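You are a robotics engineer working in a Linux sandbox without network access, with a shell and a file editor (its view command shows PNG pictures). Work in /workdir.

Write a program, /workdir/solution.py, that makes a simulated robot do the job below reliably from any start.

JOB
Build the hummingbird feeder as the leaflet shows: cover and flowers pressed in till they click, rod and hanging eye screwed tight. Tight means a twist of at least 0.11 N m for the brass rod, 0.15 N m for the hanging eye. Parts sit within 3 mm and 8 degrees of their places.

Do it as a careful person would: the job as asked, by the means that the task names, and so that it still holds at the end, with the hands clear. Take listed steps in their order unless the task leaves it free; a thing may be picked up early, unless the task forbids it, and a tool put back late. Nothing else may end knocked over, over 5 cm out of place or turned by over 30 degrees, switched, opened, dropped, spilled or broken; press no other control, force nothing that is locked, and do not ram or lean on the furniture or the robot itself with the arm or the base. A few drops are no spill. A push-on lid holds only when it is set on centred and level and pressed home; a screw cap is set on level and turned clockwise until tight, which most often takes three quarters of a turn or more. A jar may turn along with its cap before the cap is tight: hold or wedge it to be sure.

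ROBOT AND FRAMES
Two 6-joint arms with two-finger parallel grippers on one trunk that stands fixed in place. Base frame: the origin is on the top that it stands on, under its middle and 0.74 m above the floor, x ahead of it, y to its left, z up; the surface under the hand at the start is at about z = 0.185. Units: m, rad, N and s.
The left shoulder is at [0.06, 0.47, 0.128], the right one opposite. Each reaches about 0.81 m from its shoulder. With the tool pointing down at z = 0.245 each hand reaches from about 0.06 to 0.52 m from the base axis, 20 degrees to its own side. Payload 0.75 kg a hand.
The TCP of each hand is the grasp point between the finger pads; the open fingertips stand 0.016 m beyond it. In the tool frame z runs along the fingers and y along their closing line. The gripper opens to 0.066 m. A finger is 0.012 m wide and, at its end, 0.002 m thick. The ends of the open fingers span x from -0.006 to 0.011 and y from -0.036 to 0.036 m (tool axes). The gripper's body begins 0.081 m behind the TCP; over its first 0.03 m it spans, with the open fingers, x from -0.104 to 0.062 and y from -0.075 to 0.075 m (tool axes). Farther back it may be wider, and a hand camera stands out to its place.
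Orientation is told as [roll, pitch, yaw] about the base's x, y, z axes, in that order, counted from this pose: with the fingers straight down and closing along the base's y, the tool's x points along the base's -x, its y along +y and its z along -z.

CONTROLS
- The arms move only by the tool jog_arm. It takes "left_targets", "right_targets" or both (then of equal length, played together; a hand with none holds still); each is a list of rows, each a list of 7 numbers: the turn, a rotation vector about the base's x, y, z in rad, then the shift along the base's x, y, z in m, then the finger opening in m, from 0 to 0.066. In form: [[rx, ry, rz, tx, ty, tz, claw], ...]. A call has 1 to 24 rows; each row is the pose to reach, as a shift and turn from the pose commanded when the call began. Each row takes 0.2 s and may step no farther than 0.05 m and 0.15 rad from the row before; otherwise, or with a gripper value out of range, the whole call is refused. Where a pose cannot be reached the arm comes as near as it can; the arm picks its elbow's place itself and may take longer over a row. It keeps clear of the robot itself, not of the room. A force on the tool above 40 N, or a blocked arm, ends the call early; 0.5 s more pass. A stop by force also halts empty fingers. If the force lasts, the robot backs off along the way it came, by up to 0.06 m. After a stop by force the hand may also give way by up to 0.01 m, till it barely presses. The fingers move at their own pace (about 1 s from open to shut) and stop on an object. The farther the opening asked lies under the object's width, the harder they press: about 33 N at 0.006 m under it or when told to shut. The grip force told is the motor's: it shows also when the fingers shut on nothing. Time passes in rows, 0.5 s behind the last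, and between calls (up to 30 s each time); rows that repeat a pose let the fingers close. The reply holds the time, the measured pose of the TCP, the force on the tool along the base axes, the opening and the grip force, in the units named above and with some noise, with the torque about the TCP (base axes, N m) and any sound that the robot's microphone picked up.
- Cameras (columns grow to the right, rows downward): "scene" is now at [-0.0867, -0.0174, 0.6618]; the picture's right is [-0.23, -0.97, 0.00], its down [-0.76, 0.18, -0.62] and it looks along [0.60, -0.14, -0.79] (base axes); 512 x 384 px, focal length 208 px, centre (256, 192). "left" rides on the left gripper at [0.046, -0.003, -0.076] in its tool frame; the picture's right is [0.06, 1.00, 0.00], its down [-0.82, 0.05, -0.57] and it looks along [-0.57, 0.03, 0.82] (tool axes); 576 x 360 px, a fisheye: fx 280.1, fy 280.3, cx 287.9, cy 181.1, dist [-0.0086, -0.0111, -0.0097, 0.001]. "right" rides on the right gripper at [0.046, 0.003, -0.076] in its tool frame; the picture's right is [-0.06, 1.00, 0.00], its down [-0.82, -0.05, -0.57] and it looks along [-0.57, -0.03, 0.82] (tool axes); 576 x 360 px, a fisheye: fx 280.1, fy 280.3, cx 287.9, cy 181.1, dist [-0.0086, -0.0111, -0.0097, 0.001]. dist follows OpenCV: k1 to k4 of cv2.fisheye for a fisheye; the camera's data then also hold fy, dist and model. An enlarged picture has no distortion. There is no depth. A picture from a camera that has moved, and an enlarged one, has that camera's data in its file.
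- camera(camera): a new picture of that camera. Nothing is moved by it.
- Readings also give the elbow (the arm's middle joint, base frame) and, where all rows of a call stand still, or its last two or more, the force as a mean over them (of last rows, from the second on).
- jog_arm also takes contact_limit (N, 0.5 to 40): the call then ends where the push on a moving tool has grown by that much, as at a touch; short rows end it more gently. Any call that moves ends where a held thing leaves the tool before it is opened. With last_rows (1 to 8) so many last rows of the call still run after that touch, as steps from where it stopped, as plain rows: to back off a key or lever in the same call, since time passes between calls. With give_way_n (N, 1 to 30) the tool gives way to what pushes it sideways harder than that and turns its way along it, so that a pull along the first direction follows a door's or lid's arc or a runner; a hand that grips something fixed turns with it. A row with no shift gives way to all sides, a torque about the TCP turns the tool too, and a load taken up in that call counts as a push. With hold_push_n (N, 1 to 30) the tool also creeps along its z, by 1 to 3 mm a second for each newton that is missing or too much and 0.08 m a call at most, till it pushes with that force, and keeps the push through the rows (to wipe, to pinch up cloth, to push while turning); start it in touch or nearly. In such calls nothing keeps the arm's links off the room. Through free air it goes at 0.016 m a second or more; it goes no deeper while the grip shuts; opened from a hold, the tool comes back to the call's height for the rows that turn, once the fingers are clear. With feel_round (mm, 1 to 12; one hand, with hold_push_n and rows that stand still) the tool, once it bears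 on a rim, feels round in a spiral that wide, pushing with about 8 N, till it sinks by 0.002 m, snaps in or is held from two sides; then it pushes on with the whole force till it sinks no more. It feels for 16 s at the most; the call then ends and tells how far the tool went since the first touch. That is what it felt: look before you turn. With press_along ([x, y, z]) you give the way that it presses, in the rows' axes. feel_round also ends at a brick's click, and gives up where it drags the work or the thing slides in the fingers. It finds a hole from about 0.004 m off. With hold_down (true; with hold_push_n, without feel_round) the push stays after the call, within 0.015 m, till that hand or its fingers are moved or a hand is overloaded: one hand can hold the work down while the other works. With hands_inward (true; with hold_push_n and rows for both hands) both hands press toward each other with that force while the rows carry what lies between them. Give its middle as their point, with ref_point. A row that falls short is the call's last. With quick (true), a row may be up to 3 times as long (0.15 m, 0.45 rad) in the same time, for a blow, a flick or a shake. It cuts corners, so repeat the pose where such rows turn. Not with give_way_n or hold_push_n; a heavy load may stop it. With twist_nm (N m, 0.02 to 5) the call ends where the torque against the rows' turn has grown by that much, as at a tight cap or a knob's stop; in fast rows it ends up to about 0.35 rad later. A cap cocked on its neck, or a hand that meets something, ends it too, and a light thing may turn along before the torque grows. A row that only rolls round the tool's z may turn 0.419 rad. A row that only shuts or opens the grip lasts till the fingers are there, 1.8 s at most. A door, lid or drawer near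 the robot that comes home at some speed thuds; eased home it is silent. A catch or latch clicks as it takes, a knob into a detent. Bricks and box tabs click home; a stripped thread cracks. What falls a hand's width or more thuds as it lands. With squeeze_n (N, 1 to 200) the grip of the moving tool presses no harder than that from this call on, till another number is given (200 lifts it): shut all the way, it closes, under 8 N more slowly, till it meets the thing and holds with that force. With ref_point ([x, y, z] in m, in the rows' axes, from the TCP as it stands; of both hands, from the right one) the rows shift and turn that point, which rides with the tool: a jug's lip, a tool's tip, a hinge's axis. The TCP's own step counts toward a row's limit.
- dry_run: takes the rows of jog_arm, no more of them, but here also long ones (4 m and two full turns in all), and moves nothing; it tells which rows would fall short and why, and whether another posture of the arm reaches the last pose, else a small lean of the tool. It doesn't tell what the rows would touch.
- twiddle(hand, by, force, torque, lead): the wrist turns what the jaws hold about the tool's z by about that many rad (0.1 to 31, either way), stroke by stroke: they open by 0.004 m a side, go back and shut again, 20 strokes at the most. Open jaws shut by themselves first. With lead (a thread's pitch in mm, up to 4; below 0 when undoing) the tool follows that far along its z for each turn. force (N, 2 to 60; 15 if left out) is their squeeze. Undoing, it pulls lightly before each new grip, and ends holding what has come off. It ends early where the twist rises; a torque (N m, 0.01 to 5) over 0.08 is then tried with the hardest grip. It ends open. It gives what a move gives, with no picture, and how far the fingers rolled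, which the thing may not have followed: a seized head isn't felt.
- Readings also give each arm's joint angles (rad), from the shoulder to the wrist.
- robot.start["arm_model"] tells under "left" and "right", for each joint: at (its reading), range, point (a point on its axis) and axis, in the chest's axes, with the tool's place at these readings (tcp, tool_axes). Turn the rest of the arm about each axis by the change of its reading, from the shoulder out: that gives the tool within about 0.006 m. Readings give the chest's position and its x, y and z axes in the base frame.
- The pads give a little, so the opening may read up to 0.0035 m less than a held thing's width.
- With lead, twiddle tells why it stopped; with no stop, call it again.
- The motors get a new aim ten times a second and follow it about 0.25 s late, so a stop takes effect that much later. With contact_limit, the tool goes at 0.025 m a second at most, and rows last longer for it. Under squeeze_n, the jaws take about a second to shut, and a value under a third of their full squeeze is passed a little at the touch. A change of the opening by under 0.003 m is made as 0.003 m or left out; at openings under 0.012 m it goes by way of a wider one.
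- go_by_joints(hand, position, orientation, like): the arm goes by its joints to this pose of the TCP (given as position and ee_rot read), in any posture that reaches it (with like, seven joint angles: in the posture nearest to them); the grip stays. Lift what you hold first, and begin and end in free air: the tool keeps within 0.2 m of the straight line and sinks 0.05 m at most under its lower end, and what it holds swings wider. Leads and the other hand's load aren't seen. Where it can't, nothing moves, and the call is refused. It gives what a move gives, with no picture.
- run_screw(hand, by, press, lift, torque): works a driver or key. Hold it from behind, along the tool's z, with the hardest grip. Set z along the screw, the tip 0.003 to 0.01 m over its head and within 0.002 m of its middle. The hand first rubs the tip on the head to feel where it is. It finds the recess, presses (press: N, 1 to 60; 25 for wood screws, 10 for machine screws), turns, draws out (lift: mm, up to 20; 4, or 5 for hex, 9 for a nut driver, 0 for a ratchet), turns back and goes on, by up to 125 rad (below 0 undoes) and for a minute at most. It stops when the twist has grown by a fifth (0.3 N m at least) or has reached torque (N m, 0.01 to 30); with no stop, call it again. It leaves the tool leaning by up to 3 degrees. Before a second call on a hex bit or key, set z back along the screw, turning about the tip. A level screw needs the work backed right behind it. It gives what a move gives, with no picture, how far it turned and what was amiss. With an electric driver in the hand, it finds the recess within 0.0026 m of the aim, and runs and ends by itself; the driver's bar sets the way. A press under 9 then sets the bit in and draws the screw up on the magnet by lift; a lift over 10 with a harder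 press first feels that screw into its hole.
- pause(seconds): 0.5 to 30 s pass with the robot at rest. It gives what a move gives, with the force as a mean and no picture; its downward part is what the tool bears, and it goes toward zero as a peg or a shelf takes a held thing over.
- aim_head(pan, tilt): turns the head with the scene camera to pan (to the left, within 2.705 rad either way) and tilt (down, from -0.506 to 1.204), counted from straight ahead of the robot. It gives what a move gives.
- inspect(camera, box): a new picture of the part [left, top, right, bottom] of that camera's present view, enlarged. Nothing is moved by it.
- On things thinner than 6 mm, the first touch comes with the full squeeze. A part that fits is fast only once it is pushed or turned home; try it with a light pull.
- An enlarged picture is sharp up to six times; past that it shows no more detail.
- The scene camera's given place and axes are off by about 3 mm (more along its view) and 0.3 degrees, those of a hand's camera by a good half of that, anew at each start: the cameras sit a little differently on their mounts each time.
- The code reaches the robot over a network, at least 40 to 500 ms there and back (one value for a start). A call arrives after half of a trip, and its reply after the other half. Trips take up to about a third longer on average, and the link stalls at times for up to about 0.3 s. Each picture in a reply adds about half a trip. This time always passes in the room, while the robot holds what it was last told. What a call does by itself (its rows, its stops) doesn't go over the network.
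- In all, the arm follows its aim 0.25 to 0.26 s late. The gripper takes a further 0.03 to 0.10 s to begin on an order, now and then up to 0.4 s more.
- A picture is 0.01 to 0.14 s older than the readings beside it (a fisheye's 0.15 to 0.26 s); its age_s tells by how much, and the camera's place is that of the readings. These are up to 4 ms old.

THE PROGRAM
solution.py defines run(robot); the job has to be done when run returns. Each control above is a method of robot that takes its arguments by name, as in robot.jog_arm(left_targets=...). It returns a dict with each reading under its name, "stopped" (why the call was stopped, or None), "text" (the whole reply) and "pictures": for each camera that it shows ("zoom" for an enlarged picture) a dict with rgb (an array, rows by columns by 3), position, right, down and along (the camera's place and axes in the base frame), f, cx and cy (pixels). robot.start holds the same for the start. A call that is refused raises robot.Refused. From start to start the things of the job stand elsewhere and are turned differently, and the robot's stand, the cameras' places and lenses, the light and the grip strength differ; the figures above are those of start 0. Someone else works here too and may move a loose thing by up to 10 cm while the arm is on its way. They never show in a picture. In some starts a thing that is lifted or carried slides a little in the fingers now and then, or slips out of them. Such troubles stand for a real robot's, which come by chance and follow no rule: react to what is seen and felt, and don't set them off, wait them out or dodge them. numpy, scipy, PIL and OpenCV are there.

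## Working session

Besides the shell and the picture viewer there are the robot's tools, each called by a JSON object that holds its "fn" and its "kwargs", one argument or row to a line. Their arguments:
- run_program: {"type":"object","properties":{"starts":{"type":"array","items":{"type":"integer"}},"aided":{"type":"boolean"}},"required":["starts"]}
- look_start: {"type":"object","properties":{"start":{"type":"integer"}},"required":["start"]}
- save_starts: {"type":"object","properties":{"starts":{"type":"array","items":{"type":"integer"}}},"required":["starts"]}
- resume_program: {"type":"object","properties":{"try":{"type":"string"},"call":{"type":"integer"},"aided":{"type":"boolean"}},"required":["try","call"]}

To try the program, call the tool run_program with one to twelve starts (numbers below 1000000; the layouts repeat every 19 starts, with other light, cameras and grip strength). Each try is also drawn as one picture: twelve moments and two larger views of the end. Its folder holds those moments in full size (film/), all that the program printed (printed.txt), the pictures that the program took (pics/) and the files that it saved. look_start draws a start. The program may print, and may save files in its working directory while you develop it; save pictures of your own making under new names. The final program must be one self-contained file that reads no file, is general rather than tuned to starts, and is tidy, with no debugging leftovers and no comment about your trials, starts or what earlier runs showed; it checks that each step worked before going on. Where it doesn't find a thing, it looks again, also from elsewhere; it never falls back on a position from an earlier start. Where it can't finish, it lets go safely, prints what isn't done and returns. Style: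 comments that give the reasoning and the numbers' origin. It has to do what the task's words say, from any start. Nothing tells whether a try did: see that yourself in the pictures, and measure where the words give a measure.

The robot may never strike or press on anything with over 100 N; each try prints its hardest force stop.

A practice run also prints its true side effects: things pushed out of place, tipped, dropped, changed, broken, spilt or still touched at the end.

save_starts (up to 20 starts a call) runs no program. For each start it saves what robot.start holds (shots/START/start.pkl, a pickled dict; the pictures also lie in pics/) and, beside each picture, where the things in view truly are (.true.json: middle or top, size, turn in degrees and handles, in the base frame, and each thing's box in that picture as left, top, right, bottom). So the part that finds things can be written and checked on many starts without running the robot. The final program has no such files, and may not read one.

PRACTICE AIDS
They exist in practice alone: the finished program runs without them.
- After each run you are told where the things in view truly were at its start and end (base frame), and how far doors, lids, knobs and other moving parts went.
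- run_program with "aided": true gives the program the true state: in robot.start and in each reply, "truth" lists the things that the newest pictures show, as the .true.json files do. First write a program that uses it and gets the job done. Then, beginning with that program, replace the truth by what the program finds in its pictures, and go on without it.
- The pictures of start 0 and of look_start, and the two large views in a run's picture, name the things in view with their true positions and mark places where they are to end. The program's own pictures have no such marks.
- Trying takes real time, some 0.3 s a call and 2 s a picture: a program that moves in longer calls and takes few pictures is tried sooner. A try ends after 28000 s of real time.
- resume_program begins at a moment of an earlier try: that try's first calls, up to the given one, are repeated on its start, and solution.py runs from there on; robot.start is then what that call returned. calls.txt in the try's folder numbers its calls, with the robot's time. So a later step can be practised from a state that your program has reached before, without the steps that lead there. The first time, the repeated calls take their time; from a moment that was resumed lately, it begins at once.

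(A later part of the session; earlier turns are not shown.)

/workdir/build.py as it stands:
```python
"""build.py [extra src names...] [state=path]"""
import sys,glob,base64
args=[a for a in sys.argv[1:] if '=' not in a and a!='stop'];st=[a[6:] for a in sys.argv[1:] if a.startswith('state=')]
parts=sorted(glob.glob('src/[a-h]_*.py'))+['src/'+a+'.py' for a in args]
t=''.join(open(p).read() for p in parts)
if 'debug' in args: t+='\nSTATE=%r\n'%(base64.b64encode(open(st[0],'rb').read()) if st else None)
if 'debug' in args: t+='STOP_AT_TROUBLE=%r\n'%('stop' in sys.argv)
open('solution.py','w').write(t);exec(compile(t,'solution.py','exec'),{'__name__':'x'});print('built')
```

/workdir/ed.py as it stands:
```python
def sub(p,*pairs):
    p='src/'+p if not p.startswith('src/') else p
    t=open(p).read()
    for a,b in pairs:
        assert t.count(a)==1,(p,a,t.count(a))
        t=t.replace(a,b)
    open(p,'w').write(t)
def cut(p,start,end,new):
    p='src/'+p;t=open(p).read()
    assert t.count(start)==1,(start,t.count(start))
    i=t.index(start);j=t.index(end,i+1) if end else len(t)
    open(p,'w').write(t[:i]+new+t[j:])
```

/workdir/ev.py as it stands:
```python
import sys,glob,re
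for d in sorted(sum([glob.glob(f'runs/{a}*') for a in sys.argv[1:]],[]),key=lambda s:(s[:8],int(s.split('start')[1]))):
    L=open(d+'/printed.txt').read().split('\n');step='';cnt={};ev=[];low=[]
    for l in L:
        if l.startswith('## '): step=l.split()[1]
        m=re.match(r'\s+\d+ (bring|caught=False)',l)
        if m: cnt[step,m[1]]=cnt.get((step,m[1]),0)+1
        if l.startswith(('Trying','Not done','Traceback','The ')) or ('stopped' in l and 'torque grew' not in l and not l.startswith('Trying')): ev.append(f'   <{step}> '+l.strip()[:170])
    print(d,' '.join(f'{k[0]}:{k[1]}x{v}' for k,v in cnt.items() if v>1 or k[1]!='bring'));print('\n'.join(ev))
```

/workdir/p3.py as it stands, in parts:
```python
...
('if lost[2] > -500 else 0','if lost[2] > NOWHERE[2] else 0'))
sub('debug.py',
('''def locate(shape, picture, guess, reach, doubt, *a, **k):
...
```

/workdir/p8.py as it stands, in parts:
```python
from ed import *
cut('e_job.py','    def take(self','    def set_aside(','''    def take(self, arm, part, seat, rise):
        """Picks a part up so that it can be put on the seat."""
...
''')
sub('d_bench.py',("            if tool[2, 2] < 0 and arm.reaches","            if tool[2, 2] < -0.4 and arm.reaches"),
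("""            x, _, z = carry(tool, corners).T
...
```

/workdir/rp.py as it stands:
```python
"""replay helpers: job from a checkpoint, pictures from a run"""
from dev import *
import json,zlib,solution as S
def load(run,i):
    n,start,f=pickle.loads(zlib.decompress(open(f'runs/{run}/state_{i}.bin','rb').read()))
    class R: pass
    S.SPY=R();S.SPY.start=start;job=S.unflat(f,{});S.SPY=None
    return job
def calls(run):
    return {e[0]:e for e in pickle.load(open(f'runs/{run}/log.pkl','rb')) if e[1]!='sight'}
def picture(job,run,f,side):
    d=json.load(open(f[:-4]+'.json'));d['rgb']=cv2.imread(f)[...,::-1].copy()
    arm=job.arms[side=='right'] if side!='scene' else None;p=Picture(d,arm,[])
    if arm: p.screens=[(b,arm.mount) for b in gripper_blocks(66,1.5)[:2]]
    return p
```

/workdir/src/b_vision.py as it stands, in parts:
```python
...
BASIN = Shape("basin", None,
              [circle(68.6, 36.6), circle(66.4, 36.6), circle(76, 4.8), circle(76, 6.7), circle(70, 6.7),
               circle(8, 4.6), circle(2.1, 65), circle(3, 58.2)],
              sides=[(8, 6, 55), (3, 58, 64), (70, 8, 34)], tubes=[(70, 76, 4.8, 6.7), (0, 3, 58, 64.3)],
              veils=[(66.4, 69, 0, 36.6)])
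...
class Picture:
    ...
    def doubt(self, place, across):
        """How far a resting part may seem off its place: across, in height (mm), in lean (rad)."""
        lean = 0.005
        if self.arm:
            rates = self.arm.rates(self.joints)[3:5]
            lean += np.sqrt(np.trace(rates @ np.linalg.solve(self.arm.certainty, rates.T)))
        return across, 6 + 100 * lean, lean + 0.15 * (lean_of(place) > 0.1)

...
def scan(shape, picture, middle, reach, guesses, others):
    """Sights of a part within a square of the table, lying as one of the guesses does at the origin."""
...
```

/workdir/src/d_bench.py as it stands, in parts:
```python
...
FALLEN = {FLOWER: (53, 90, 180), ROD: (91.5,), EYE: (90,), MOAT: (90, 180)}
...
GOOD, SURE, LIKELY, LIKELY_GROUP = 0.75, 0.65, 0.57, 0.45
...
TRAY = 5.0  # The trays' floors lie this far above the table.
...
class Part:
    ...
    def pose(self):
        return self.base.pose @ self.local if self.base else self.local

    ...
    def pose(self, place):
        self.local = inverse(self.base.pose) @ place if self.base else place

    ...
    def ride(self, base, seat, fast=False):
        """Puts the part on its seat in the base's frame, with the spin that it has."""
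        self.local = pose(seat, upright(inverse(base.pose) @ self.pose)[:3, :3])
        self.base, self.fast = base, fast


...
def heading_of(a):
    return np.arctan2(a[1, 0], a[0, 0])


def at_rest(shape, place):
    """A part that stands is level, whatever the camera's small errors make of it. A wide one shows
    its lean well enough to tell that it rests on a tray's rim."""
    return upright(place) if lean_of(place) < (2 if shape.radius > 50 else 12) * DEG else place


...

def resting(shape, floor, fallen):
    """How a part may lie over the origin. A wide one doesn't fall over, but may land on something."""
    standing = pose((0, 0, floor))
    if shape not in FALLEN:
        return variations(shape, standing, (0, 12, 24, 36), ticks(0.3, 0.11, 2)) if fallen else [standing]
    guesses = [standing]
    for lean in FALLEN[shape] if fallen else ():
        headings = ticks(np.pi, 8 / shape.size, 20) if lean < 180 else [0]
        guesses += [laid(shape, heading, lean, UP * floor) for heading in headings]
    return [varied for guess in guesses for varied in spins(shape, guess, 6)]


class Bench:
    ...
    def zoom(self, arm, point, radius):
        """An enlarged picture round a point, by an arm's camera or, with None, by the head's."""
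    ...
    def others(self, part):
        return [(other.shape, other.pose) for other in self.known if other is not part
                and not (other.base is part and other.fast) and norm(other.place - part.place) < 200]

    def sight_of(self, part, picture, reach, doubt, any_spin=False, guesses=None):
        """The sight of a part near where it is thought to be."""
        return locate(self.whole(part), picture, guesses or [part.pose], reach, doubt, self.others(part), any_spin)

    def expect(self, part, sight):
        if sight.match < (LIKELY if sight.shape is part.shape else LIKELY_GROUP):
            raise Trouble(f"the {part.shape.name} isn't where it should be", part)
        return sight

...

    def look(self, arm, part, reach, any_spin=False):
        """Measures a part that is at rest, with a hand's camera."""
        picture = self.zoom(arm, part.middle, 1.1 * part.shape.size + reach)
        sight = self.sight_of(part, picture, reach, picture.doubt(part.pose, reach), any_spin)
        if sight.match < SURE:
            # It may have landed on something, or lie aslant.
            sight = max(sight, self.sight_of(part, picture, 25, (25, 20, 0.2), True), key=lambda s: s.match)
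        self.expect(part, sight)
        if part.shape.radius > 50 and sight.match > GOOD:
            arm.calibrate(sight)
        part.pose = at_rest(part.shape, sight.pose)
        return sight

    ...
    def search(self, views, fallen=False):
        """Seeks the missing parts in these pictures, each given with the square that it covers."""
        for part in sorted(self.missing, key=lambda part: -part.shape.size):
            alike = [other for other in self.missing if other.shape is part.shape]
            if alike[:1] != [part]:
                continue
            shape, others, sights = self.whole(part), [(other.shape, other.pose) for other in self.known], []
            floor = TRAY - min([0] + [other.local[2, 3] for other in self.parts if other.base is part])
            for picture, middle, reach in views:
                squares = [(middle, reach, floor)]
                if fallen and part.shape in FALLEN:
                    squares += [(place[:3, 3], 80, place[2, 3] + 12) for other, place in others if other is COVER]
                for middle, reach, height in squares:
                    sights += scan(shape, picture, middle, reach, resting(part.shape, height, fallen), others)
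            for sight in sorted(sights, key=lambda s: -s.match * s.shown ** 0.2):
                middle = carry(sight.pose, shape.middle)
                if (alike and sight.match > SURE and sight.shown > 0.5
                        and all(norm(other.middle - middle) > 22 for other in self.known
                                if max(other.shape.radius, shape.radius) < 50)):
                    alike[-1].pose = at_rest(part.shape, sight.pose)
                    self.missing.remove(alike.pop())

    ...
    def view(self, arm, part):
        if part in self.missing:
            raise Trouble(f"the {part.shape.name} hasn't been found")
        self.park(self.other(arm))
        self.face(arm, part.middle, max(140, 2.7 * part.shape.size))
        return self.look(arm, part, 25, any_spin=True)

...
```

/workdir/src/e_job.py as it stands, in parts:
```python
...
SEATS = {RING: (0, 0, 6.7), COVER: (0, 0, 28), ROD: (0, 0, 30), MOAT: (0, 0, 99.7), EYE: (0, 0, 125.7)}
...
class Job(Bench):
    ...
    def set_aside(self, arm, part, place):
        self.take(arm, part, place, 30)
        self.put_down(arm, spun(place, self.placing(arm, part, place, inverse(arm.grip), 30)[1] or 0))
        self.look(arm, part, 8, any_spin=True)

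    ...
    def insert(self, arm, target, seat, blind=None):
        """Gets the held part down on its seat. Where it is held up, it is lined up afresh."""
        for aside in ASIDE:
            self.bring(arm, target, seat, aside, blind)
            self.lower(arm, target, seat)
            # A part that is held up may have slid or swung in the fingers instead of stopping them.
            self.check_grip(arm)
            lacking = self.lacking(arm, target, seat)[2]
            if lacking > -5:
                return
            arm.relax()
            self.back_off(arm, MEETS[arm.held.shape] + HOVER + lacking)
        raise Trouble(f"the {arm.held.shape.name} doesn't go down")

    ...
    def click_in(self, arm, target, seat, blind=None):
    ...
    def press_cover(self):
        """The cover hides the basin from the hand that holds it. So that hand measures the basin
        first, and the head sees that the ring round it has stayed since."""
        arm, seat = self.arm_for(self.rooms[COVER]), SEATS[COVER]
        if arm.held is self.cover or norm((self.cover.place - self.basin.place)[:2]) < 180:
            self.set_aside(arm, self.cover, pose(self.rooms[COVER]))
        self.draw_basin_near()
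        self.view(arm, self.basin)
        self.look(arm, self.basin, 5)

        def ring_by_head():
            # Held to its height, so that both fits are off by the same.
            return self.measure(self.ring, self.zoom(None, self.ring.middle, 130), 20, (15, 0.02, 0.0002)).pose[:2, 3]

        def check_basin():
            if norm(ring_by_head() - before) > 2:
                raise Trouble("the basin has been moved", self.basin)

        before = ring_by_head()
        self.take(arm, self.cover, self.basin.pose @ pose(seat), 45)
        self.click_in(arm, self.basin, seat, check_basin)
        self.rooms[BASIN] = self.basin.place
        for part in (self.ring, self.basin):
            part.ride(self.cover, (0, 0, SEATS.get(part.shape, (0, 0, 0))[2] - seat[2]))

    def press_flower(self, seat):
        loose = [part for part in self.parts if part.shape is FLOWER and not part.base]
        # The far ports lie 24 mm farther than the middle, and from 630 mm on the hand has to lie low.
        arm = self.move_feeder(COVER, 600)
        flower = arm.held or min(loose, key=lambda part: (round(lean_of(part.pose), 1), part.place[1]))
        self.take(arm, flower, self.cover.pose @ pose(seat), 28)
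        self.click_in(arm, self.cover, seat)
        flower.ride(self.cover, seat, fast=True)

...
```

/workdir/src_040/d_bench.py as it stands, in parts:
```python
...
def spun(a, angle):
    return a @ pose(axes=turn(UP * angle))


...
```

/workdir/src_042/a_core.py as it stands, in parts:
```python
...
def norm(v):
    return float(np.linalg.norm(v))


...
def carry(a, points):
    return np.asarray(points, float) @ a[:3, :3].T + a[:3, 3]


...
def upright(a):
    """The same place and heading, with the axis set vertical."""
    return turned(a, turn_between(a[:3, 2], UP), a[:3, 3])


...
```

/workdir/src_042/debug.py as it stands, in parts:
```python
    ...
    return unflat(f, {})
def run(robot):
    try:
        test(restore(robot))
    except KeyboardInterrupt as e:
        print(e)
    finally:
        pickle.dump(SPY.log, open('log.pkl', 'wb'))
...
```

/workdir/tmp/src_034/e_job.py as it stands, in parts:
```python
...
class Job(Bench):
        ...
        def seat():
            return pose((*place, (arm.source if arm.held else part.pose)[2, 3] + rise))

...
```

View /workdir/runs/044_start23/film.png

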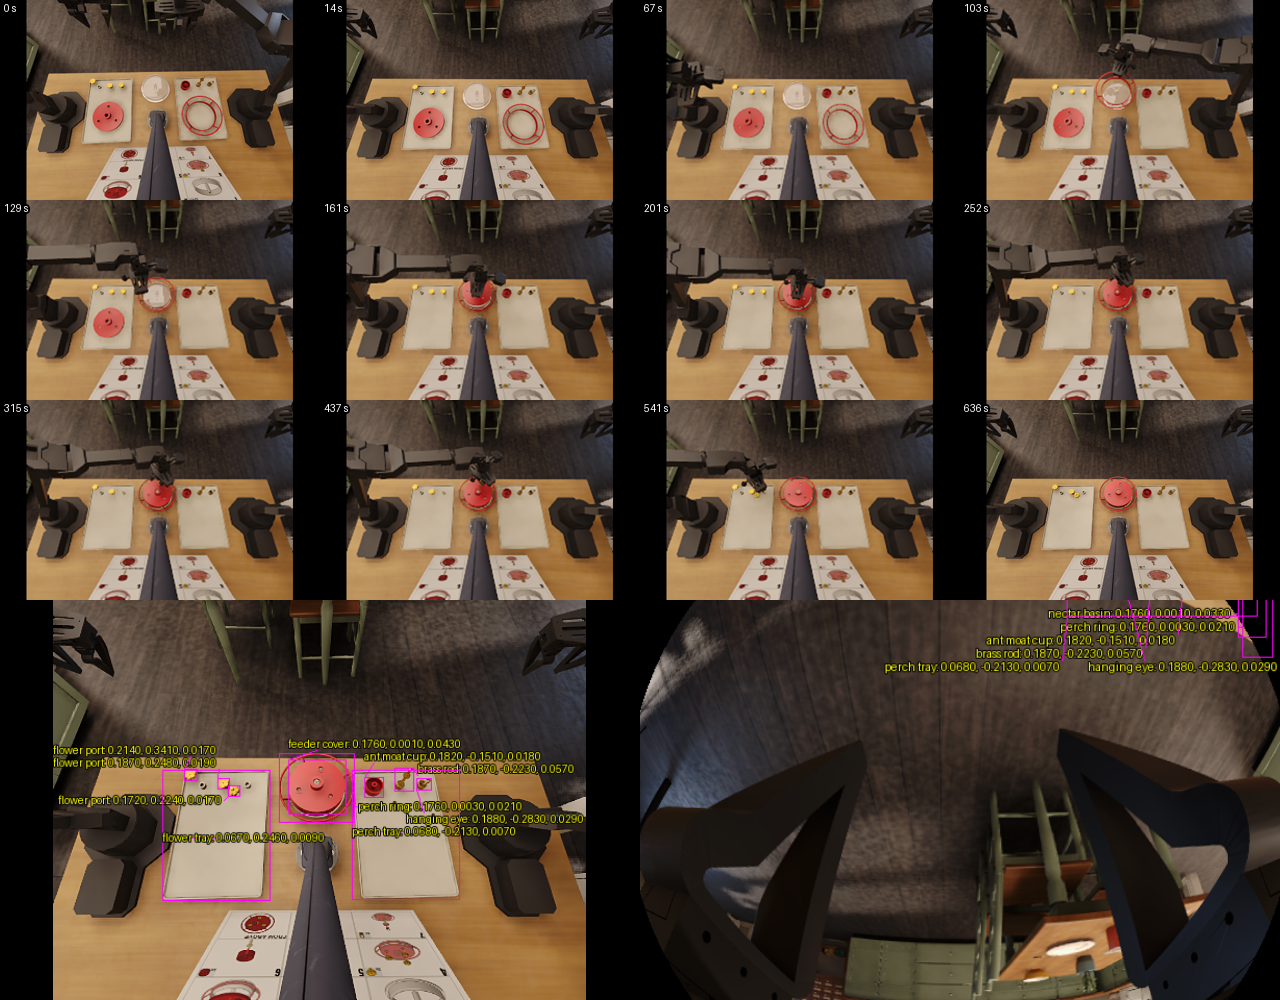

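```bash
cd /workdir && cat sh.py; ls runs/044_start23 | head -80 | tr '\n' ' '; python3 sh.py 044_start23 430 'fit_103*' 'fit_127*' 'fit_136*' 'fit_140*' 'fit_336*' 'fit_322*'
```

```text
"""sh.py run pattern... : contact sheet of fit pictures"""
import sys,glob,cv2,numpy as np
run=glob.glob(f'runs/{sys.argv[1]}*')[0];size=int(sys.argv[2]);fs=[]
for p in sys.argv[3:] or ['']:
    fs+=sorted(glob.glob(f'{run}/fit_{p}*.jpg')) or sorted(glob.glob(f'{run}/pics/{p}*.png')) or sorted(glob.glob(f'{run}/film/{p}*'))
ims=[cv2.imread(f) for f in fs];ims=[cv2.copyMakeBorder(i,0,max(0,i.shape[1]-i.shape[0]),0,0,0) for i in ims];ims=[cv2.resize(i,(size,size),interpolation=cv2.INTER_AREA) for i in ims]
n=min(len(ims),1800//size);ims+=[0*ims[0]]*(-len(ims)%n)
cv2.imwrite('tmp/a.png',np.vstack([np.hstack(ims[i:i+n]) for i in range(0,len(ims),n)]))
calls.txt film film.png fit_013_leaflet.jpg fit_016_ring.jpg fit_017_ring.jpg fit_022_cover.jpg fit_023_cover.jpg fit_032_ring.jpg fit_035_ring.jpg fit_040_ring.jpg fit_043_basin.jpg fit_043_ring.jpg fit_053_ring.jpg fit_056_basin.jpg fit_056_ring.jpg fit_061_basin.jpg fit_062_basin.jpg fit_063_ring.jpg fit_066_cover.jpg fit_069_cover.jpg fit_075_cover.jpg fit_078_cover.jpg fit_079_ring.jpg fit_088_cover.jpg fit_092_cover.jpg fit_093_ring.jpg fit_103_cover.jpg fit_115_flower.jpg fit_118_flower.jpg fit_124_flower.jpg fit_127_cover.jpg fit_127_flower.jpg fit_136_flower.jpg fit_140_cover.jpg fit_140_flower.jpg fit_149_flower.jpg fit_153_cover.jpg fit_153_flower.jpg fit_162_flower.jpg fit_166_cover.jpg fit_166_flower.jpg fit_173_flower.jpg fit_177_cover.jpg fit_177_flower.jpg fit_186_flower.jpg fit_193_flower.jpg fit_198_cover.jpg fit_198_flower.jpg fit_202_flower.jpg fit_206_cover.jpg fit_206_flower.jpg fit_215_flower.jpg fit_219_cover.jpg fit_219_flower.jpg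 fit_227_flower.jpg fit_231_cover.jpg fit_231_flower.jpg fit_237_flower.jpg fit_241_cover.jpg fit_241_flower.jpg fit_247_flower.jpg fit_254_flower.jpg fit_259_cover.jpg fit_259_flower.jpg fit_263_flower.jpg fit_267_cover.jpg fit_267_flower.jpg fit_276_flower.jpg fit_280_cover.jpg fit_280_flower.jpg fit_289_flower.jpg fit_293_cover.jpg fit_293_flower.jpg fit_302_flower.jpg fit_306_cover.jpg fit_306_flower.jpg fit_315_flower.jpg fit_322_flower.jpg fit_336_flower.jpg Traceback (most recent call last):
  File "/workdir/sh.py", line 7, in <module>
    n=min(len(ims),1800//size);ims+=[0*ims[0]]*(-len(ims)%n)
                                       ~~~^^^
IndexError: list index out of range
```

View /workdir/tmp/a.png

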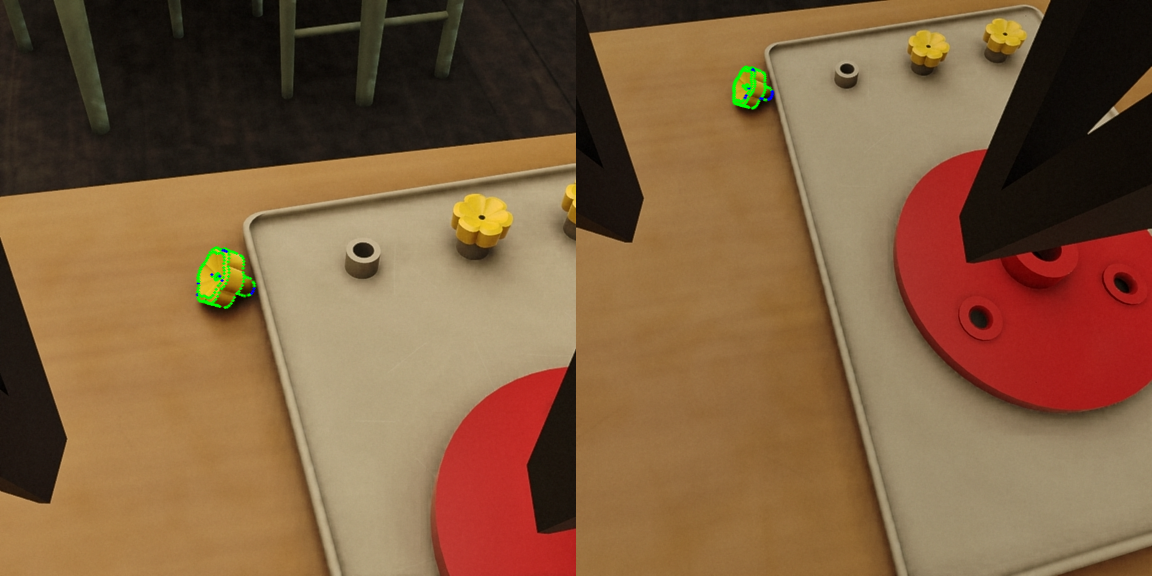

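```bash
cd /workdir && python3 sh.py 044_start23 500 103 127_c 136 140_c 336 322
```

```text
(no output)
```

View /workdir/tmp/a.png

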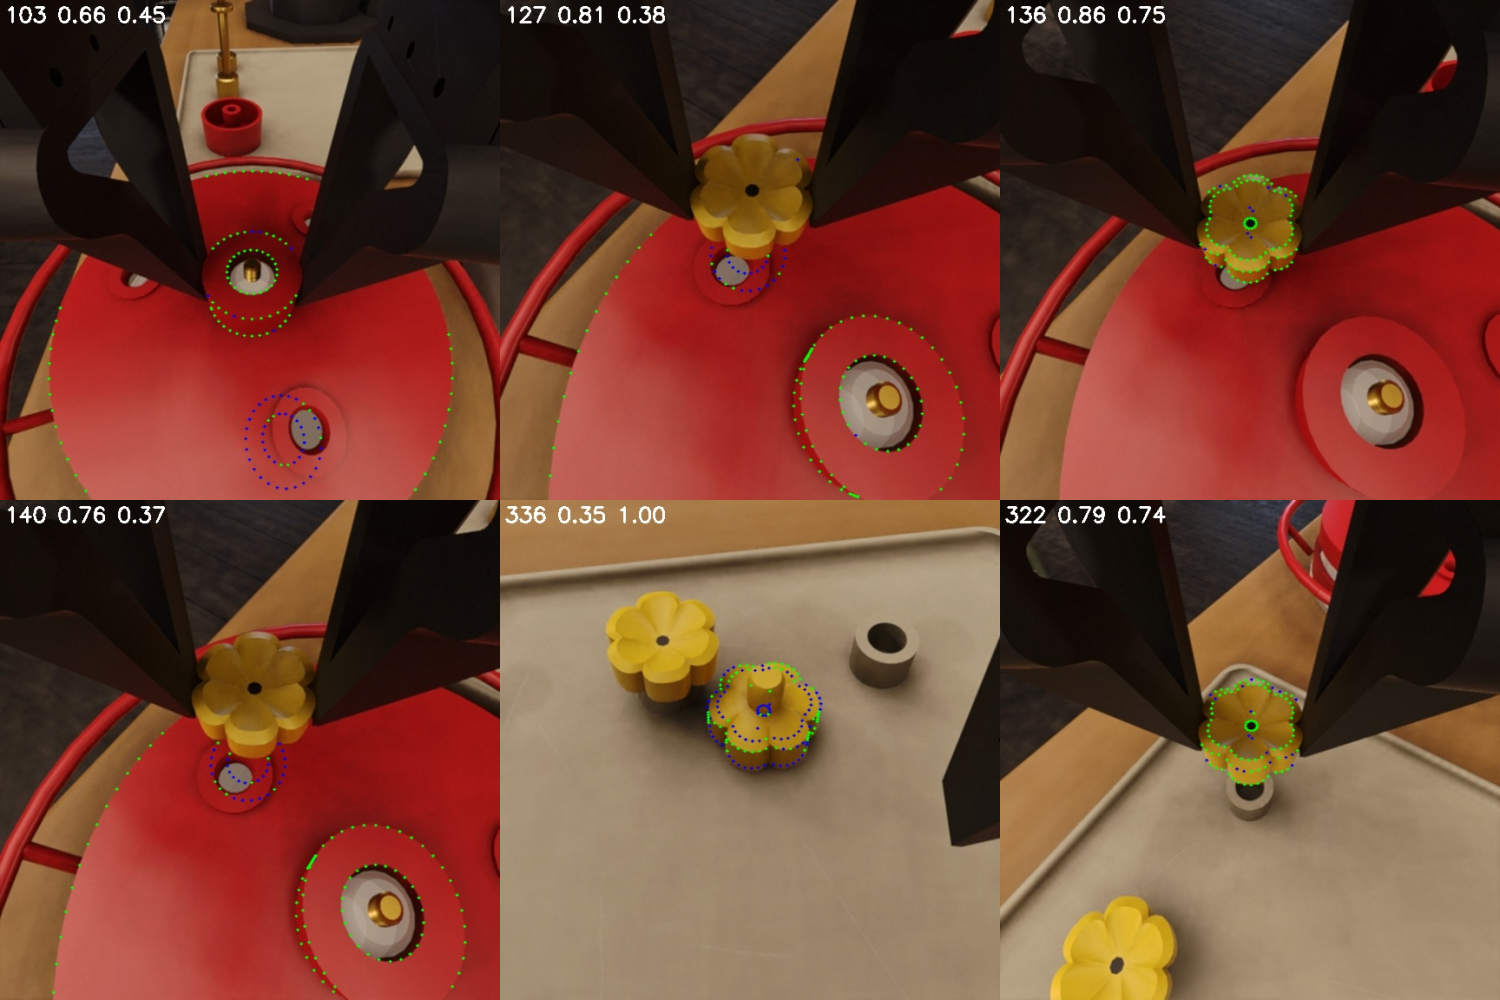

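```bash
cd /workdir && cat j3.py; sed -n 325,350p runs/044_start23/calls.txt | cut -c1-150; awk '/## 5/{f=1} f' runs/044_start26/printed.txt | cut -c1-330 | head -24
```

```text
from rp import *
import sys
run=sys.argv[1];target=np.array(eval(sys.argv[2]),float);shape=eval(sys.argv[3])
job=load(run,0);C=calls(run)
for a in job.arms: pass
ns=[n for n,e in C.items() if e[1]=='inspect'];fs=sorted(glob.glob(f'runs/{run}/pics/*zoom.png'));F=dict(zip(ns,fs))
ims=[]
for n in ns:
    side=C[n][2]['camera']
    if side=='scene': continue
    p=picture(job,run,F[n],side);u=p.pixels(carry(inverse(p.pose),target))
    if not p.holds(u) or carry(inverse(p.pose),target)[2]<0: continue
    t=time.time();S_=scan(shape,p,target*(1,1,0),0,resting(shape,TRAY,True),[]);S_.sort(key=lambda s:-s.match)
    print(n,u,'f/d %.1f'%(p.focal/norm(p.pose[:3,3]-target)),[(round(float(s.match),2),round(s.shown,2),s.pose[:3,3].round(),round(np.degrees(lean_of(s.pose)))) for s in S_],round(time.time()-t,1))
    if S_: ims.append(draw(S_[:1],576))
sheet(ims,min(3,len(ims)));print(job.middle)
325 539.4 s jog_arm
326 541.2 s jog_arm
327 544.0 s jog_arm
328 545.0 s go_by_joints
329 546.7 s jog_arm
330 548.7 s jog_arm
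331 549.0 s inspect
332 549.4 s inspect
333 549.9 s inspect
334 561.6 s jog_arm
335 562.6 s go_by_joints
336 562.9 s inspect
337 565.7 s jog_arm
338 567.7 s jog_arm
339 569.5 s jog_arm
340 572.7 s jog_arm
341 573.7 s go_by_joints
342 575.3 s jog_arm
343 577.3 s jog_arm
344 577.6 s inspect
345 578.1 s inspect
346 578.5 s inspect
347 591.4 s jog_arm
348 592.4 s go_by_joints
349 592.7 s inspect
350 595.5 s jog_arm
## 5 press in a flower call 171 t 239.8
 [174] sight_of flower by left m0.90 s1.00 at [598.6 304.1  13.6] moved [ 0.1  1.3 -0.5] [-0.1 -0.1  0. ]
 [177] sight_of flower by left m0.92 s1.00 at [596.9 302.4  12.4] moved [-1.7 -1.7 -1.3] [0.  0.1 0. ]
   180 aim l tilt8 [595.6 302.5  43.8] [7.9 0. ] F [-10.   4.  -3.] Tz -0.02 roll -0.325 w 42.9 | 447 297 6 y-64.0 t0
   182 aim l tilt8 [595.6 302.8  42.6] [7.5 0.2] F [-11.   4.  -4.] Tz -0.01 roll -0.325 w 42.9 | 447 297 6 y-64.0 t0
   [183] jog_arm stopped in row 1 (left hand): the force on the tool passed its limit at 40 N (th 
Trying to press in a flower: the fingers didn't shut on the flower.
!! recover flower call 183
## 5 press in a flower call 193 t 265.4
 [196] sight_of flower by left m0.85 s1.00 at [598.3 302.1  12.4] moved [-7.4 -3.1  7.2] [-0.1  0.   0.2]
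 [199] sight_of flower by left m0.86 s1.00 at [597.3 301.7  11.9] moved [-1.  -0.4 -0.5] [-0.   0.1  0. ]
   204 aim l tilt7 [596.7 301.6  43.8] [7.3 1.1] F [-1.  1. -3.] Tz 0.01 roll -0.526 w 42.7 | 447 297 6 y-64.0 t0
   206 aim l tilt7 [596.4 301.8  40.9] [7.1 1.1] F [ 8. -2.  1.] Tz 0.03 roll -0.525 w 42.7 | 447 297 6 y-64.0 t0
 [209] sight_of flower by left m0.89 s0.76 at [597.3 303.2  41.9] moved [-0.4  1.2  0.1] [ 0.1  0.1 -0. ]
   209 grasp l tilt7 [596.8 302.1  70.8] [7.2 1. ] F [ 1.  1. -9.] Tz 0.01 roll -0.519 w 26.8
 [212] sight_of flower by left m0.88 s0.76 at [397.7 316.2  72. ] moved [ 0.1 -0.1  0. ] [-0.4 -0.3 -0.3]
 [212] sight_of cover by left m0.76 s0.52 at [441.9 296.4  41.2] moved [ 2.7 -4.4  2.7] [-0.4 -0.2  0.7]
 [214] sight_of flower by left m0.89 s0.76 at [400.5 311.1  76.5] moved [ 0.1 -0.2  0. ] [-0.6 -0.3  0.1]
 [214] sight_of cover by left m0.78 s0.47 at [441.5 296.3  38.8] moved [-0.4 -0.2 -2.4] [-0.2  0.1  0.1]
   216 aim l tilt10 [397.5 310.6 105.4] [ 9.8 -3.1] F [-0. -1. -4.] Tz -0.03 roll -0.305 w 26.6 | 447 297 6 y-64.0 t0
   217 bring l tilt6 [395.5 312.2  77.1] [ 6.1 -1.1] F [-6.  4.  2.] Tz 0.0 roll -0.308 w 26.6 | 447 297 6 y-64.0 t0
 [219] sight_of flower by left m0.88 s0.74 at [395.7 312.9  45.1] moved [ 0.3 -0.2  0.2] [-0.6 -0.9 -0.1]
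   219 insert l tilt6 [395.2 312.   73.8] [ 5.7 -0.9] F [-9.  5.  3.] Tz -0.03 roll -0.309 w 26.6 | 447 297 6 y-64.0 t0
   [226] jog_arm  ['heard: snap']
```

```bash
cd /workdir && cat lg.py; python3 lg.py 044_start26 174 188 left 2>&1 | cut -c1-200
```

```text
"""lg.py run first last side names"""
import pickle,numpy as np,sys,glob
from scipy.spatial.transform import Rotation as R
np.set_printoptions(linewidth=200,suppress=True,precision=1)
side=sys.argv[4]
for e in pickle.load(open(glob.glob(f'runs/{sys.argv[1]}*/log.pkl')[0],'rb')):
    if e[1]=='jog_arm' and int(sys.argv[2])<=e[0]<=int(sys.argv[3]):
        r=e[3];T=[t for t in r.get('truth',[]) if any(n in t['name'] for n in sys.argv[5:])]
        rows=e[2].get(side+'_targets')
        if not rows: continue
        print(e[0],len(rows),np.array(rows[-1][3:6])*1000,'->',np.array(r[side+'_position'])*1000,np.degrees(r[side+'_ee_rot']),'F',np.array(r[side+'_contact_force']).round(),'Tz',r[side+'_ft_torque'][2],'w%.1f'%(1000*r[side+'_gripper_width']),*['| %d %d %d y%s t%s'%(*np.array(t['centre'])*1000,t['yaw'],t.get('tilt')) for t in T],'STOP' if r['stopped'] else '')
175 4 [ 39.9 -16.1 -30.4] -> [598.3 302.6  76.4] [ 0.5 -9.3 -1.2] F [-17.   6.  -0.] Tz 0.03 w66.0 
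178 3 [ -4.7  -2.  -11.8] -> [598.4 300.6  68.5] [ 0.7 -9.4 -1.3] F [3. 0. 6.] Tz 0.0 w42.9 
179 4 [  0.4   1.2 -23. ] -> [597.  300.8  44.5] [ 0.6 -9.4 -1.3] F [ 3. -2.  7.] Tz 0.02 w42.9 
180 2 [ 3.3 -1.6 14.1] -> [598.2 300.8  46.1] [ 0.7 -9.7 -1.4] F [-10.   4.  -3.] Tz -0.02 w42.9 
181 2 [ -1.7   1.  -12.4] -> [598.7 301.   43.5] [ 0.8 -9.5 -1.4] F [-14.   6.   1.] Tz 0.03 w42.9 
182 2 [ 0.7 -0.8 11.4] -> [598.2 301.1  44.9] [ 0.9 -9.3 -1.4] F [-11.   4.  -4.] Tz -0.01 w42.9 
183 3 [0. 0. 0.] -> [597.7 299.2  49.7] [ 0.6 -9.4 -1.5] F [ 7. -3.  2.] Tz 0.02 w18.3 STOP
184 4 [ 4.1 -1.3 18.3] -> [601.3 299.   54.5] [  0.6 -10.1  -1.5] F [13. -4. -3.] Tz 0.01 w0.0 
185 6 [ 3.4 -0.1  5. ] -> [604.3 298.3  60.6] [  0.4 -10.8  -1.5] F [-5.  2. -7.] Tz 0.02 w45.5 
186 5 [ 2.4 -0.6 60.8] -> [609.8 297.1 113. ] [  0.1 -12.2  -1.5] F [ 1. -1. -9.] Tz 0.01 w45.5 
187 14 [-283.1  157.8  119. ] -> [332.3 454.5 259.8] [  1.4 -13.1  -5. ] F [13. -3.  5.] Tz 0.01 w45.5 
```

```bash
cd /workdir && python3 - <<'E'
import pickle
for e in pickle.load(open('runs/044_start26/log.pkl','rb')):
    if e[0] in (182,183) and e[1]=='jog_arm': print(e[2]);print(e[3]['text'])
E
python3 sh.py 044_start26 500 177 196 199; python3 j3.py 044_start23 172,224,17 FLOWER | tail -8
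```

```text
{'left_targets': [[-0.008205206437634933, -0.01315166810721169, 0.0008431087872375467, 0.0007434511041420819, -0.0007726210475663606, 0.011374807651907815, 0.043], [-0.008205206437634933, -0.01315166810721169, 0.0008431087872375467, 0.0007434511041420819, -0.0007726210475663606, 0.011374807651907815, 0.043]]}
t: 252.0
left_position: [0.5982, 0.3011, 0.0449]
left_ee_rot: [0.016, -0.162, -0.024]
left_contact_force: [-11.4, 4.4, -4.0]
left_ft_torque: [-0.11, -0.35, -0.01]
left_gripper_width: 0.0429
left_grasp_force: 0.1
left_joint angles: [0.326, 0.723, 0.0, 1.091, -0.068, 1.18, 0.325]
left_elbow: [0.2903, 0.392, 0.3139]
right_position: [0.3273, -0.4498, 0.2613]
right_ee_rot: [0.033, -0.223, 0.049]
right_contact_force: [0.5, -0.3, -0.5]
right_ft_torque: [0.0, 0.01, -0.02]
right_gripper_width: 0.0209
right_grasp_force: 0.0
right_joint angles: [0.051, -0.442, 0.0, 1.908, 0.033, 1.454, -0.003]
right_elbow: [-0.014, -0.474, 0.4248]
left joints allow a turn about the tool's z of: [3.316, -2.618]
chest position: [-0.0, -0.0, 0.1279]
chest axes: [[1.0, 0.0, 0.0], [0.0, 1.0, 0.0], [0.0, 0.0, 1.0]]
head pan, tilt: [-0.002, 0.833]
{'left_targets': [[0.0, 0.0, 0.0, 0.0, 0.0, 0.0, 0.0], [0.0, 0.0, 0.0, 0.0, 0.0, 0.0, 0.0], [0.0, 0.0, 0.0, 0.0, 0.0, 0.0, 0.0]]}
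t: 253.1
left_position: [0.5977, 0.2992, 0.0497]
left_ee_rot: [0.011, -0.164, -0.026]
left_contact_force: [6.9, -3.0, 2.1]
left_mean force: [-12.3, 4.59, -1.49]
left_ft_torque: [0.17, 0.33, 0.02]
left_gripper_width: 0.0183
left_grasp_force: 1.4
left_joint angles: [0.328, 0.716, 0.0, 1.086, -0.063, 1.189, 0.321]
left_elbow: [0.2889, 0.392, 0.315]
right_position: [0.3273, -0.4498, 0.2613]
right_ee_rot: [0.033, -0.223, 0.049]
right_contact_force: [0.6, 0.2, 0.4]
right_mean force: [0.17, 0.05, 0.32]
right_ft_torque: [0.03, 0.01, -0.01]
right_gripper_width: 0.0209
right_grasp_force: 0.1
right_joint angles: [0.051, -0.442, 0.0, 1.908, 0.033, 1.454, -0.003]
right_elbow: [-0.014, -0.474, 0.4248]
left joints allow a turn about the tool's z of: [3.316, -2.618]
chest position: [-0.0, -0.0, 0.1279]
chest axes: [[1.0, 0.0, 0.0], [0.0, 1.0, 0.0], [0.0, 0.0, 1.0]]
head pan, tilt: [-0.002, 0.833]
stops so far: 1, the hardest at 40 N
stopped in row 1 (left hand): the force on the tool passed its limit at 40 N (the readings are from after the stop); the commanded pose is now the measured one
124 [323.55  98.92] f/d 3.3 [(0.88, 0.81, array([186., 242.,   8.]), 1), (0.88, 0.81, array([186., 242.,   8.]), 1), (0.88, 0.81, array([186., 242.,   8.]), 2), (0.88, 0.81, array([186., 242.,   8.]), 1), (0.88, 0.81, array([186., 242.,   8.]), 2), (0.87, 0.8, array([186., 243.,   8.]), 1), (0.87, 0.8, array([186., 243.,   8.]), 1), (0.87, 0.81, array([186., 242.,   8.]), 1), (0.86, 0.83, array([187., 242.,   7.]), 4), (0.86, 0.81, array([186., 243.,   8.]), 1), (0.86, 0.82, array([187., 243.,   7.]), 3), (0.45, 0.93, array([186., 247.,  31.]), 164), (0.43, 0.93, array([186., 247.,  30.]), 163), (0.41, 0.85, array([190., 248.,  26.]), 176), (0.4, 0.93, array([186., 248.,  31.]), 164), (0.4, 0.84, array([184.,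 253.,   9.]), 31), (0.4, 0.93, array([186., 248.,  31.]), 163), (0.38, 0.93, array([186., 248.,  32.]), 164), (0.24, 1.0, array([203., 238.,   6.]), 63), (0.21, 1.01, array([201., 241.,  11.]), 59)] 9.4
193 [326.13  80.04] f/d 3.3 [(0.87, 0.68, array([186., 243.,   8.]), 1), (0.85, 0.69, array([186., 243.,   7.]), 1), (0.84, 0.69, array([186., 243.,   8.]), 1), (0.84, 0.69, array([186., 243.,   8.]), 1), (0.84, 0.69, array([186., 243.,   8.]), 1), (0.84, 0.69, array([186., 243.,   8.]), 1), (0.81, 0.67, array([187., 245.,   6.]), 6), (0.78, 0.71, array([188., 242.,   7.]), 6), (0.71, 0.74, array([189., 242.,   6.]), 7), (0.38, 0.77, array([195., 239.,   8.]), 32), (0.38, 0.72, array([189., 244.,  33.]), 180), (0.38, 0.75, array([190., 244.,  30.]), 179), (0.37, 0.75, array([189., 244.,  32.]), 177), (0.34, 0.76, array([190., 244.,  30.]), 179), (0.29, 0.84, array([183., 257.,  12.]), 56), (0.27, 0.88, array([187., 255.,   7.]), 50)] 9.4
254 [327.43  76.09] f/d 3.3 [(0.82, 0.65, array([186., 243.,   8.]), 2), (0.8, 0.65, array([186., 243.,   8.]), 2), (0.8, 0.65, array([186., 243.,   8.]), 2), (0.65, 0.72, array([189., 243.,   6.]), 8), (0.64, 0.77, array([191., 243.,   6.]), 13), (0.48, 0.82, array([186., 248.,  30.]), 162), (0.47, 0.82, array([186., 248.,  30.]), 162), (0.44, 0.75, array([194., 241.,   8.]), 24), (0.37, 0.73, array([188., 246.,  35.]), 171), (0.3, 0.81, array([181., 256.,  16.]), 59), (0.27, 1.0, array([202., 228.,  10.]), 60), (0.27, 0.82, array([181., 256.,  18.]), 59), (0.26, 0.86, array([186., 255.,   7.]), 49), (0.24, 1.0, array([200., 236.,  14.]), 61), (0.23, 1.0, array([201., 236.,  10.]), 61), (0.22, 1.0, array([201., 236.,  11.]), 60)] 9.1
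322 [329.68  78.98] f/d 3.3 [(0.85, 0.67, array([186., 243.,   8.]), 1), (0.85, 0.67, array([186., 243.,   8.]), 1), (0.85, 0.67, array([186., 243.,   8.]), 2), (0.84, 0.67, array([186., 243.,   8.]), 1), (0.68, 0.71, array([189., 242.,   6.]), 8), (0.68, 0.71, array([189., 242.,   7.]), 8), (0.67, 0.71, array([189., 242.,   6.]), 8), (0.67, 0.71, array([189., 242.,   6.]), 8), (0.42, 0.73, array([190., 243.,  31.]), 179), (0.42, 0.72, array([188., 247.,  39.]), 171), (0.41, 0.71, array([187., 246.,  41.]), 171), (0.4, 0.72, array([190., 243.,  32.]), 179), (0.33, 0.76, array([199., 237.,  12.]), 48), (0.32, 0.85, array([183., 255.,  10.]), 54), (0.3, 0.85, array([182., 255.,  11.]), 55), (0.29, 1.0, array([204., 237.,   2.]), 60), (0.26, 1.03, array([204., 237.,   4.]), 61), (0.25, 1.0, array([204., 237.,   2.]), 61), (0.25, 0.83, array([180., 255.,  15.]), 52), (0.24, 1.0, array([205., 236.,   2.]), 60)] 11.6
336 [285.63 341.56] f/d 4.6 [(0.89, 1.0, array([185., 245.,   8.]), 1), (0.88, 1.0, array([185., 245.,   8.]), 1), (0.84, 1.0, array([171., 221.,  30.]), 179), (0.84, 1.0, array([171., 221.,  30.]), 178), (0.83, 1.0, array([171., 221.,  30.]), 179), (0.83, 1.0, array([171., 221.,  30.]), 179), (0.83, 1.0, array([171., 221.,  30.]), 178), (0.83, 1.0, array([171., 221.,  30.]), 179), (0.82, 1.0, array([171., 221.,  30.]), 178), (0.82, 1.0, array([171., 221.,  30.]), 178), (0.82, 1.0, array([171., 221.,  30.]), 178), (0.51, 1.0, array([186., 244.,  41.]), 175), (0.5, 1.0, array([186., 244.,  42.]), 175), (0.33, 1.0, array([177., 244.,  17.]), 84), (0.32, 1.01, array([198., 248.,  12.]), 43), (0.31, 1.0, array([196., 242.,  11.]), 46), (0.3, 1.0, array([167., 222.,   2.]), 3), (0.29, 1.0, array([166., 222.,   3.]), 2), (0.27, 1.0, array([208., 244.,   1.]), 41), (0.24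, 1.0, array([202., 248.,   9.]), 43)] 9.9
349 [318.1  308.88] f/d 4.6 [(0.89, 1.0, array([187., 244.,   9.]), 1), (0.88, 0.99, array([187., 244.,   9.]), 1), (0.62, 1.0, array([173., 220.,  29.]), 179), (0.62, 1.0, array([173., 220.,  29.]), 179), (0.62, 1.0, array([172., 220.,  29.]), 179), (0.61, 1.0, array([172., 220.,  29.]), 179), (0.61, 1.0, array([173., 220.,  29.]), 179), (0.61, 1.0, array([172., 220.,  29.]), 179), (0.61, 1.0, array([172., 220.,  29.]), 179), (0.61, 1.0, array([172., 220.,  29.]), 179), (0.4, 0.99, array([174., 223.,  35.]), 177), (0.38, 1.0, array([174., 223.,  36.]), 177), (0.38, 1.0, array([185., 243.,  44.]), 175), (0.38, 1.0, array([185., 232.,  14.]), 39), (0.37, 1.0, array([174., 223.,  35.]), 177), (0.36, 1.0, array([185., 234.,  17.]), 37), (0.34, 1.0, array([186., 235.,  13.]), 30), (0.32, 1.0, array([184., 237.,  34.]), 170), (0.32, 1.0, array([184., 236.,  33.]), 174), (0.3, 1.0, array([184., 239.,  40.]), 167), (0.3, 1.0, array([183., 229.,  15.]), 49), (0.3, 1.0, array([184., 238.,  37.]), 170), (0.3, 1.0, array([185., 236.,  20.]), 96), (0.29, 1.0, array([196., 260.,  31.]), 97), (0.28, 1.0, array([193., 255.,  21.]), 91), (0.28, 1.0, array([185., 236.,  21.]), 95), (0.27, 1.01, array([178., 212.,  23.]), 90), (0.25, 1.0, array([185., 236.,  20.]), 93)] 15.9
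362 [312.09 332.74] f/d 4.6 [(0.86, 1.0, array([187., 244.,   9.]), 1), (0.86, 1.0, array([187., 244.,   9.]), 1), (0.8, 1.0, array([172., 221.,  30.]), 178), (0.8, 1.0, array([172., 221.,  30.]), 179), (0.8, 1.0, array([172., 221.,  30.]), 178), (0.8, 1.0, array([172., 221.,  30.]), 179), (0.8, 1.0, array([172., 221.,  30.]), 178), (0.8, 1.0, array([172., 221.,  30.]), 179), (0.8, 1.0, array([172., 221.,  30.]), 179), (0.36, 0.98, array([196., 235.,  12.]), 40), (0.34, 1.0, array([183., 222.,   8.]), 51), (0.32, 1.0, array([170., 226.,   4.]), 4), (0.32, 1.0, array([195., 234.,  21.]), 169), (0.32, 1.0, array([201., 234.,   4.]), 37), (0.3, 1.0, array([184., 222.,   7.]), 52), (0.3, 1.01, array([170., 226.,   4.]), 4), (0.3, 1.0, array([185., 218.,   4.]), 53), (0.22, 1.0, array([208., 221.,   2.]), 52), (0.21, 0.97, array([200., 237.,  14.]), 59), (0.21, 1.0, array([202., 235.,   9.]), 53)] 10.0
[84.45  0.    0.  ]
```

```bash
cd /workdir && cat tq.py; for s in 26 27 29 30 32; do echo == $s; python3 tq.py 044_start$s | tail -12 | cut -c1-220; done
```

```text
import pickle,glob,sys,re,numpy as np
for f in sorted(sum([glob.glob(f'runs/{a}*/log.pkl') for a in sys.argv[1:]],[])):
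    out=[];prev=None
    for e in pickle.load(open(f,'rb')):
        if e[1]!='jog_arm' or 'right_targets' not in e[2]: continue
        r=e[3]
        if 'twist_nm' in e[2] and r['stopped']:
            m=re.search(r'grew by ([\d.]+)',r['stopped'])
            out.append('[%d lim%.2f Tz %.2f>%.2f d%.2f F%.0f %s]'%(e[0],e[2]['twist_nm'],prev['right_ft_torque'][2],r['right_ft_torque'][2],abs(r['right_joint angles'][6]-prev['right_joint angles'][6]),r['right_contact_force'][2],m and m[1]));last=r['stopped']
        prev=r
    print(f.split('/')[1],' '.join(out))
print(last)
== 26
044_start26 [453 lim0.16 Tz 0.00>-0.26 d0.49 F1 None] [456 lim0.16 Tz -0.19>-0.19 d0.04 F0 None] [654 lim0.20 Tz -0.03>-0.21 d2.10 F-0 None] [656 lim0.20 Tz -0.12>-0.24 d0.06 F1 None]
stopped in row 3 (right hand): the torque grew by the amount asked; the commanded pose is now the measured one
== 27
044_start27 [379 lim0.16 Tz 0.01>-0.27 d0.08 F0 None] [382 lim0.16 Tz -0.26>-0.16 d0.12 F1 None] [530 lim0.20 Tz -0.04>-0.12 d1.79 F0 None] [533 lim0.20 Tz -0.01>-0.23 d0.06 F0 None]
stopped in row 3 (right hand): the torque grew by the amount asked; the commanded pose is now the measured one
== 29
044_start29 [397 lim0.16 Tz 0.00>-0.23 d0.55 F1 None] [400 lim0.16 Tz -0.21>-0.14 d0.19 F0 None] [576 lim0.20 Tz 0.03>-0.15 d2.10 F-1 None] [579 lim0.20 Tz 0.01>-0.23 d0.04 F-3 None]
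stopped in row 3 (right hand): the torque grew by the amount asked; the commanded pose is now the measured one
== 30
044_start30 [410 lim0.16 Tz -0.05>-0.21 d0.20 F1 None] [414 lim0.16 Tz -0.09>-0.16 d0.06 F1 None] [562 lim0.20 Tz 0.01>-0.21 d1.77 F1 None] [566 lim0.20 Tz -0.11>-0.19 d0.06 F0 None]
stopped in row 3 (right hand): the torque grew by the amount asked; the commanded pose is now the measured one
== 32
044_start32 [382 lim0.16 Tz -0.03>-0.26 d0.94 F-0 None] [386 lim0.16 Tz -0.14>-0.16 d0.07 F1 None] [547 lim0.20 Tz -0.02>-0.19 d2.09 F-1 None] [551 lim0.20 Tz -0.11>-0.19 d0.07 F-0 None]
stopped in row 3 (right hand): the torque grew by the amount asked; the commanded pose is now the measured one
```

```bash
cd /workdir && python3 - <<'E'
from ed import *
cut('d_bench.py',"    def look(self, arm, part, reach","        self.expect(part, sight)\n        if part.shape.radius > 50",
'''    def look(self, arm, part, reach, afresh=False):
        """Measures a part that is at rest, with a hand's camera. Afresh, it may also have been spun or
        have fallen over; upside down, a flower or the moat cup looks much as it does upright."""
        shape, picture = part.shape, self.zoom(arm, part.middle, 1.1 * part.shape.size + reach)
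        sights = [self.sight_of(part, picture, reach, picture.doubt(part.pose, reach), afresh)]
        if sights[0].match < SURE:
            # It may have landed on something, or lie aslant.
            sights.append(self.sight_of(part, picture, 25, (25, 20, 0.2), True))
        if afresh and shape in FALLEN and max(sight.match for sight in sights) < GOOD:
            sights += [sight for sight in scan(shape, picture, part.middle, 0, resting(shape, True), self.others(part))
                       if norm((carry(sight.pose, shape.middle) - part.middle)[:2]) < 20]
        sight = max(sights, key=lambda sight: sight.match)
''')
sub('d_bench.py',("        self.expect(part, sight)\n        if part.shape.radius > 50 and sight.match > GOOD:","        self.expect(part, sight)\n        if shape.radius > 50 and sight.match > GOOD:"),
("        part.pose = at_rest(part.shape, sight.pose)\n        return sight","        part.pose = at_rest(shape, sight.pose)\n        return sight"),
("return self.look(arm, part, 25, any_spin=True)","return self.look(arm, part, 25, afresh=True)"),
('''def resting(shape, floor, fallen):''','''def resting(shape, fallen, floor=TRAY, heading=0.0):'''),
("standing = pose((0, 0, floor))","standing = spun(pose((0, 0, floor)), heading)"),
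("""                    sights += scan(shape, picture, middle, reach, resting(part.shape, height, fallen), others)
""","""                    # Spins count from the old heading, so that a flower stays in its own port.
                    guesses = resting(part.shape, fallen, height, heading_of(part.pose))
                    sights += scan(shape, picture, middle, reach, guesses, others)
"""))
sub('e_job.py',("self.look(arm, part, 8, any_spin=True)","self.look(arm, part, 8, afresh=True)"),
("""doesn't go down")""","""doesn't go down", target)"""),
("""        self.click_in(arm, self.basin, seat, check_basin)
        self.rooms[BASIN] = self.basin.place
        for part in (self.ring, self.basin):
            part.ride(self.cover, (0, 0, SEATS.get(part.shape, (0, 0, 0))[2] - seat[2]))
""","""        self.click_in(arm, self.basin, seat, check_basin)
        self.rooms[BASIN] = self.basin.place
        for part in (self.ring, self.basin):
            part.ride(self.cover, (0, 0, SEATS.get(part.shape, (0, 0, 0))[2] - seat[2]))
"""),
("""        flower = arm.held or min(loose""","""        if not arm.held and (len(loose) == 3 or self.attempt):
            # The cover's round boss may have rolled in the fingers, and a held flower hides its port.
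            self.view(arm, self.cover)
        flower = arm.held or min(loose"""))
E
grep -n "resting(" src/*.py j*.py | grep -v "^src/d_"; sed -i 's/resting(shape,TRAY,True)/resting(shape,True)/' j3.py; python3 build.py debug full
```

```text
j3.py:13:    t=time.time();S_=scan(shape,p,target*(1,1,0),0,resting(shape,TRAY,True),[]);S_.sort(key=lambda s:-s.match)
j4.py:6:    G=resting(FLOWER,TRAY,True);G3=[v for g in G for v in spins(FLOWER,g,7)]
built
```

```bash
cd /workdir && python3 - <<'E'
from ed import *
sub('debug.py',("""def run(robot):
    try:
""","""_print = print
def print(*a, **k):
    with open('out.txt', 'a') as f: _print(*a, **k, file=f)
    if str(a[0]).startswith(('Trying', 'Not done', 'The ', 'Traceback')): _print(*a, **k)
def run(robot):
    try:
"""))
E
sed -i "s#L=open(d+'/printed.txt').read()#L=open(d+('/out.txt' if glob.glob(d+'/out.txt') else '/printed.txt')).read()#; s#('stopped' in l and 'torque grew' not in l and#('stopped' in l and 'torque grew' not in l and 'roll=' not in l and#" ev.py
python3 build.py debug full
```

```text
built
```

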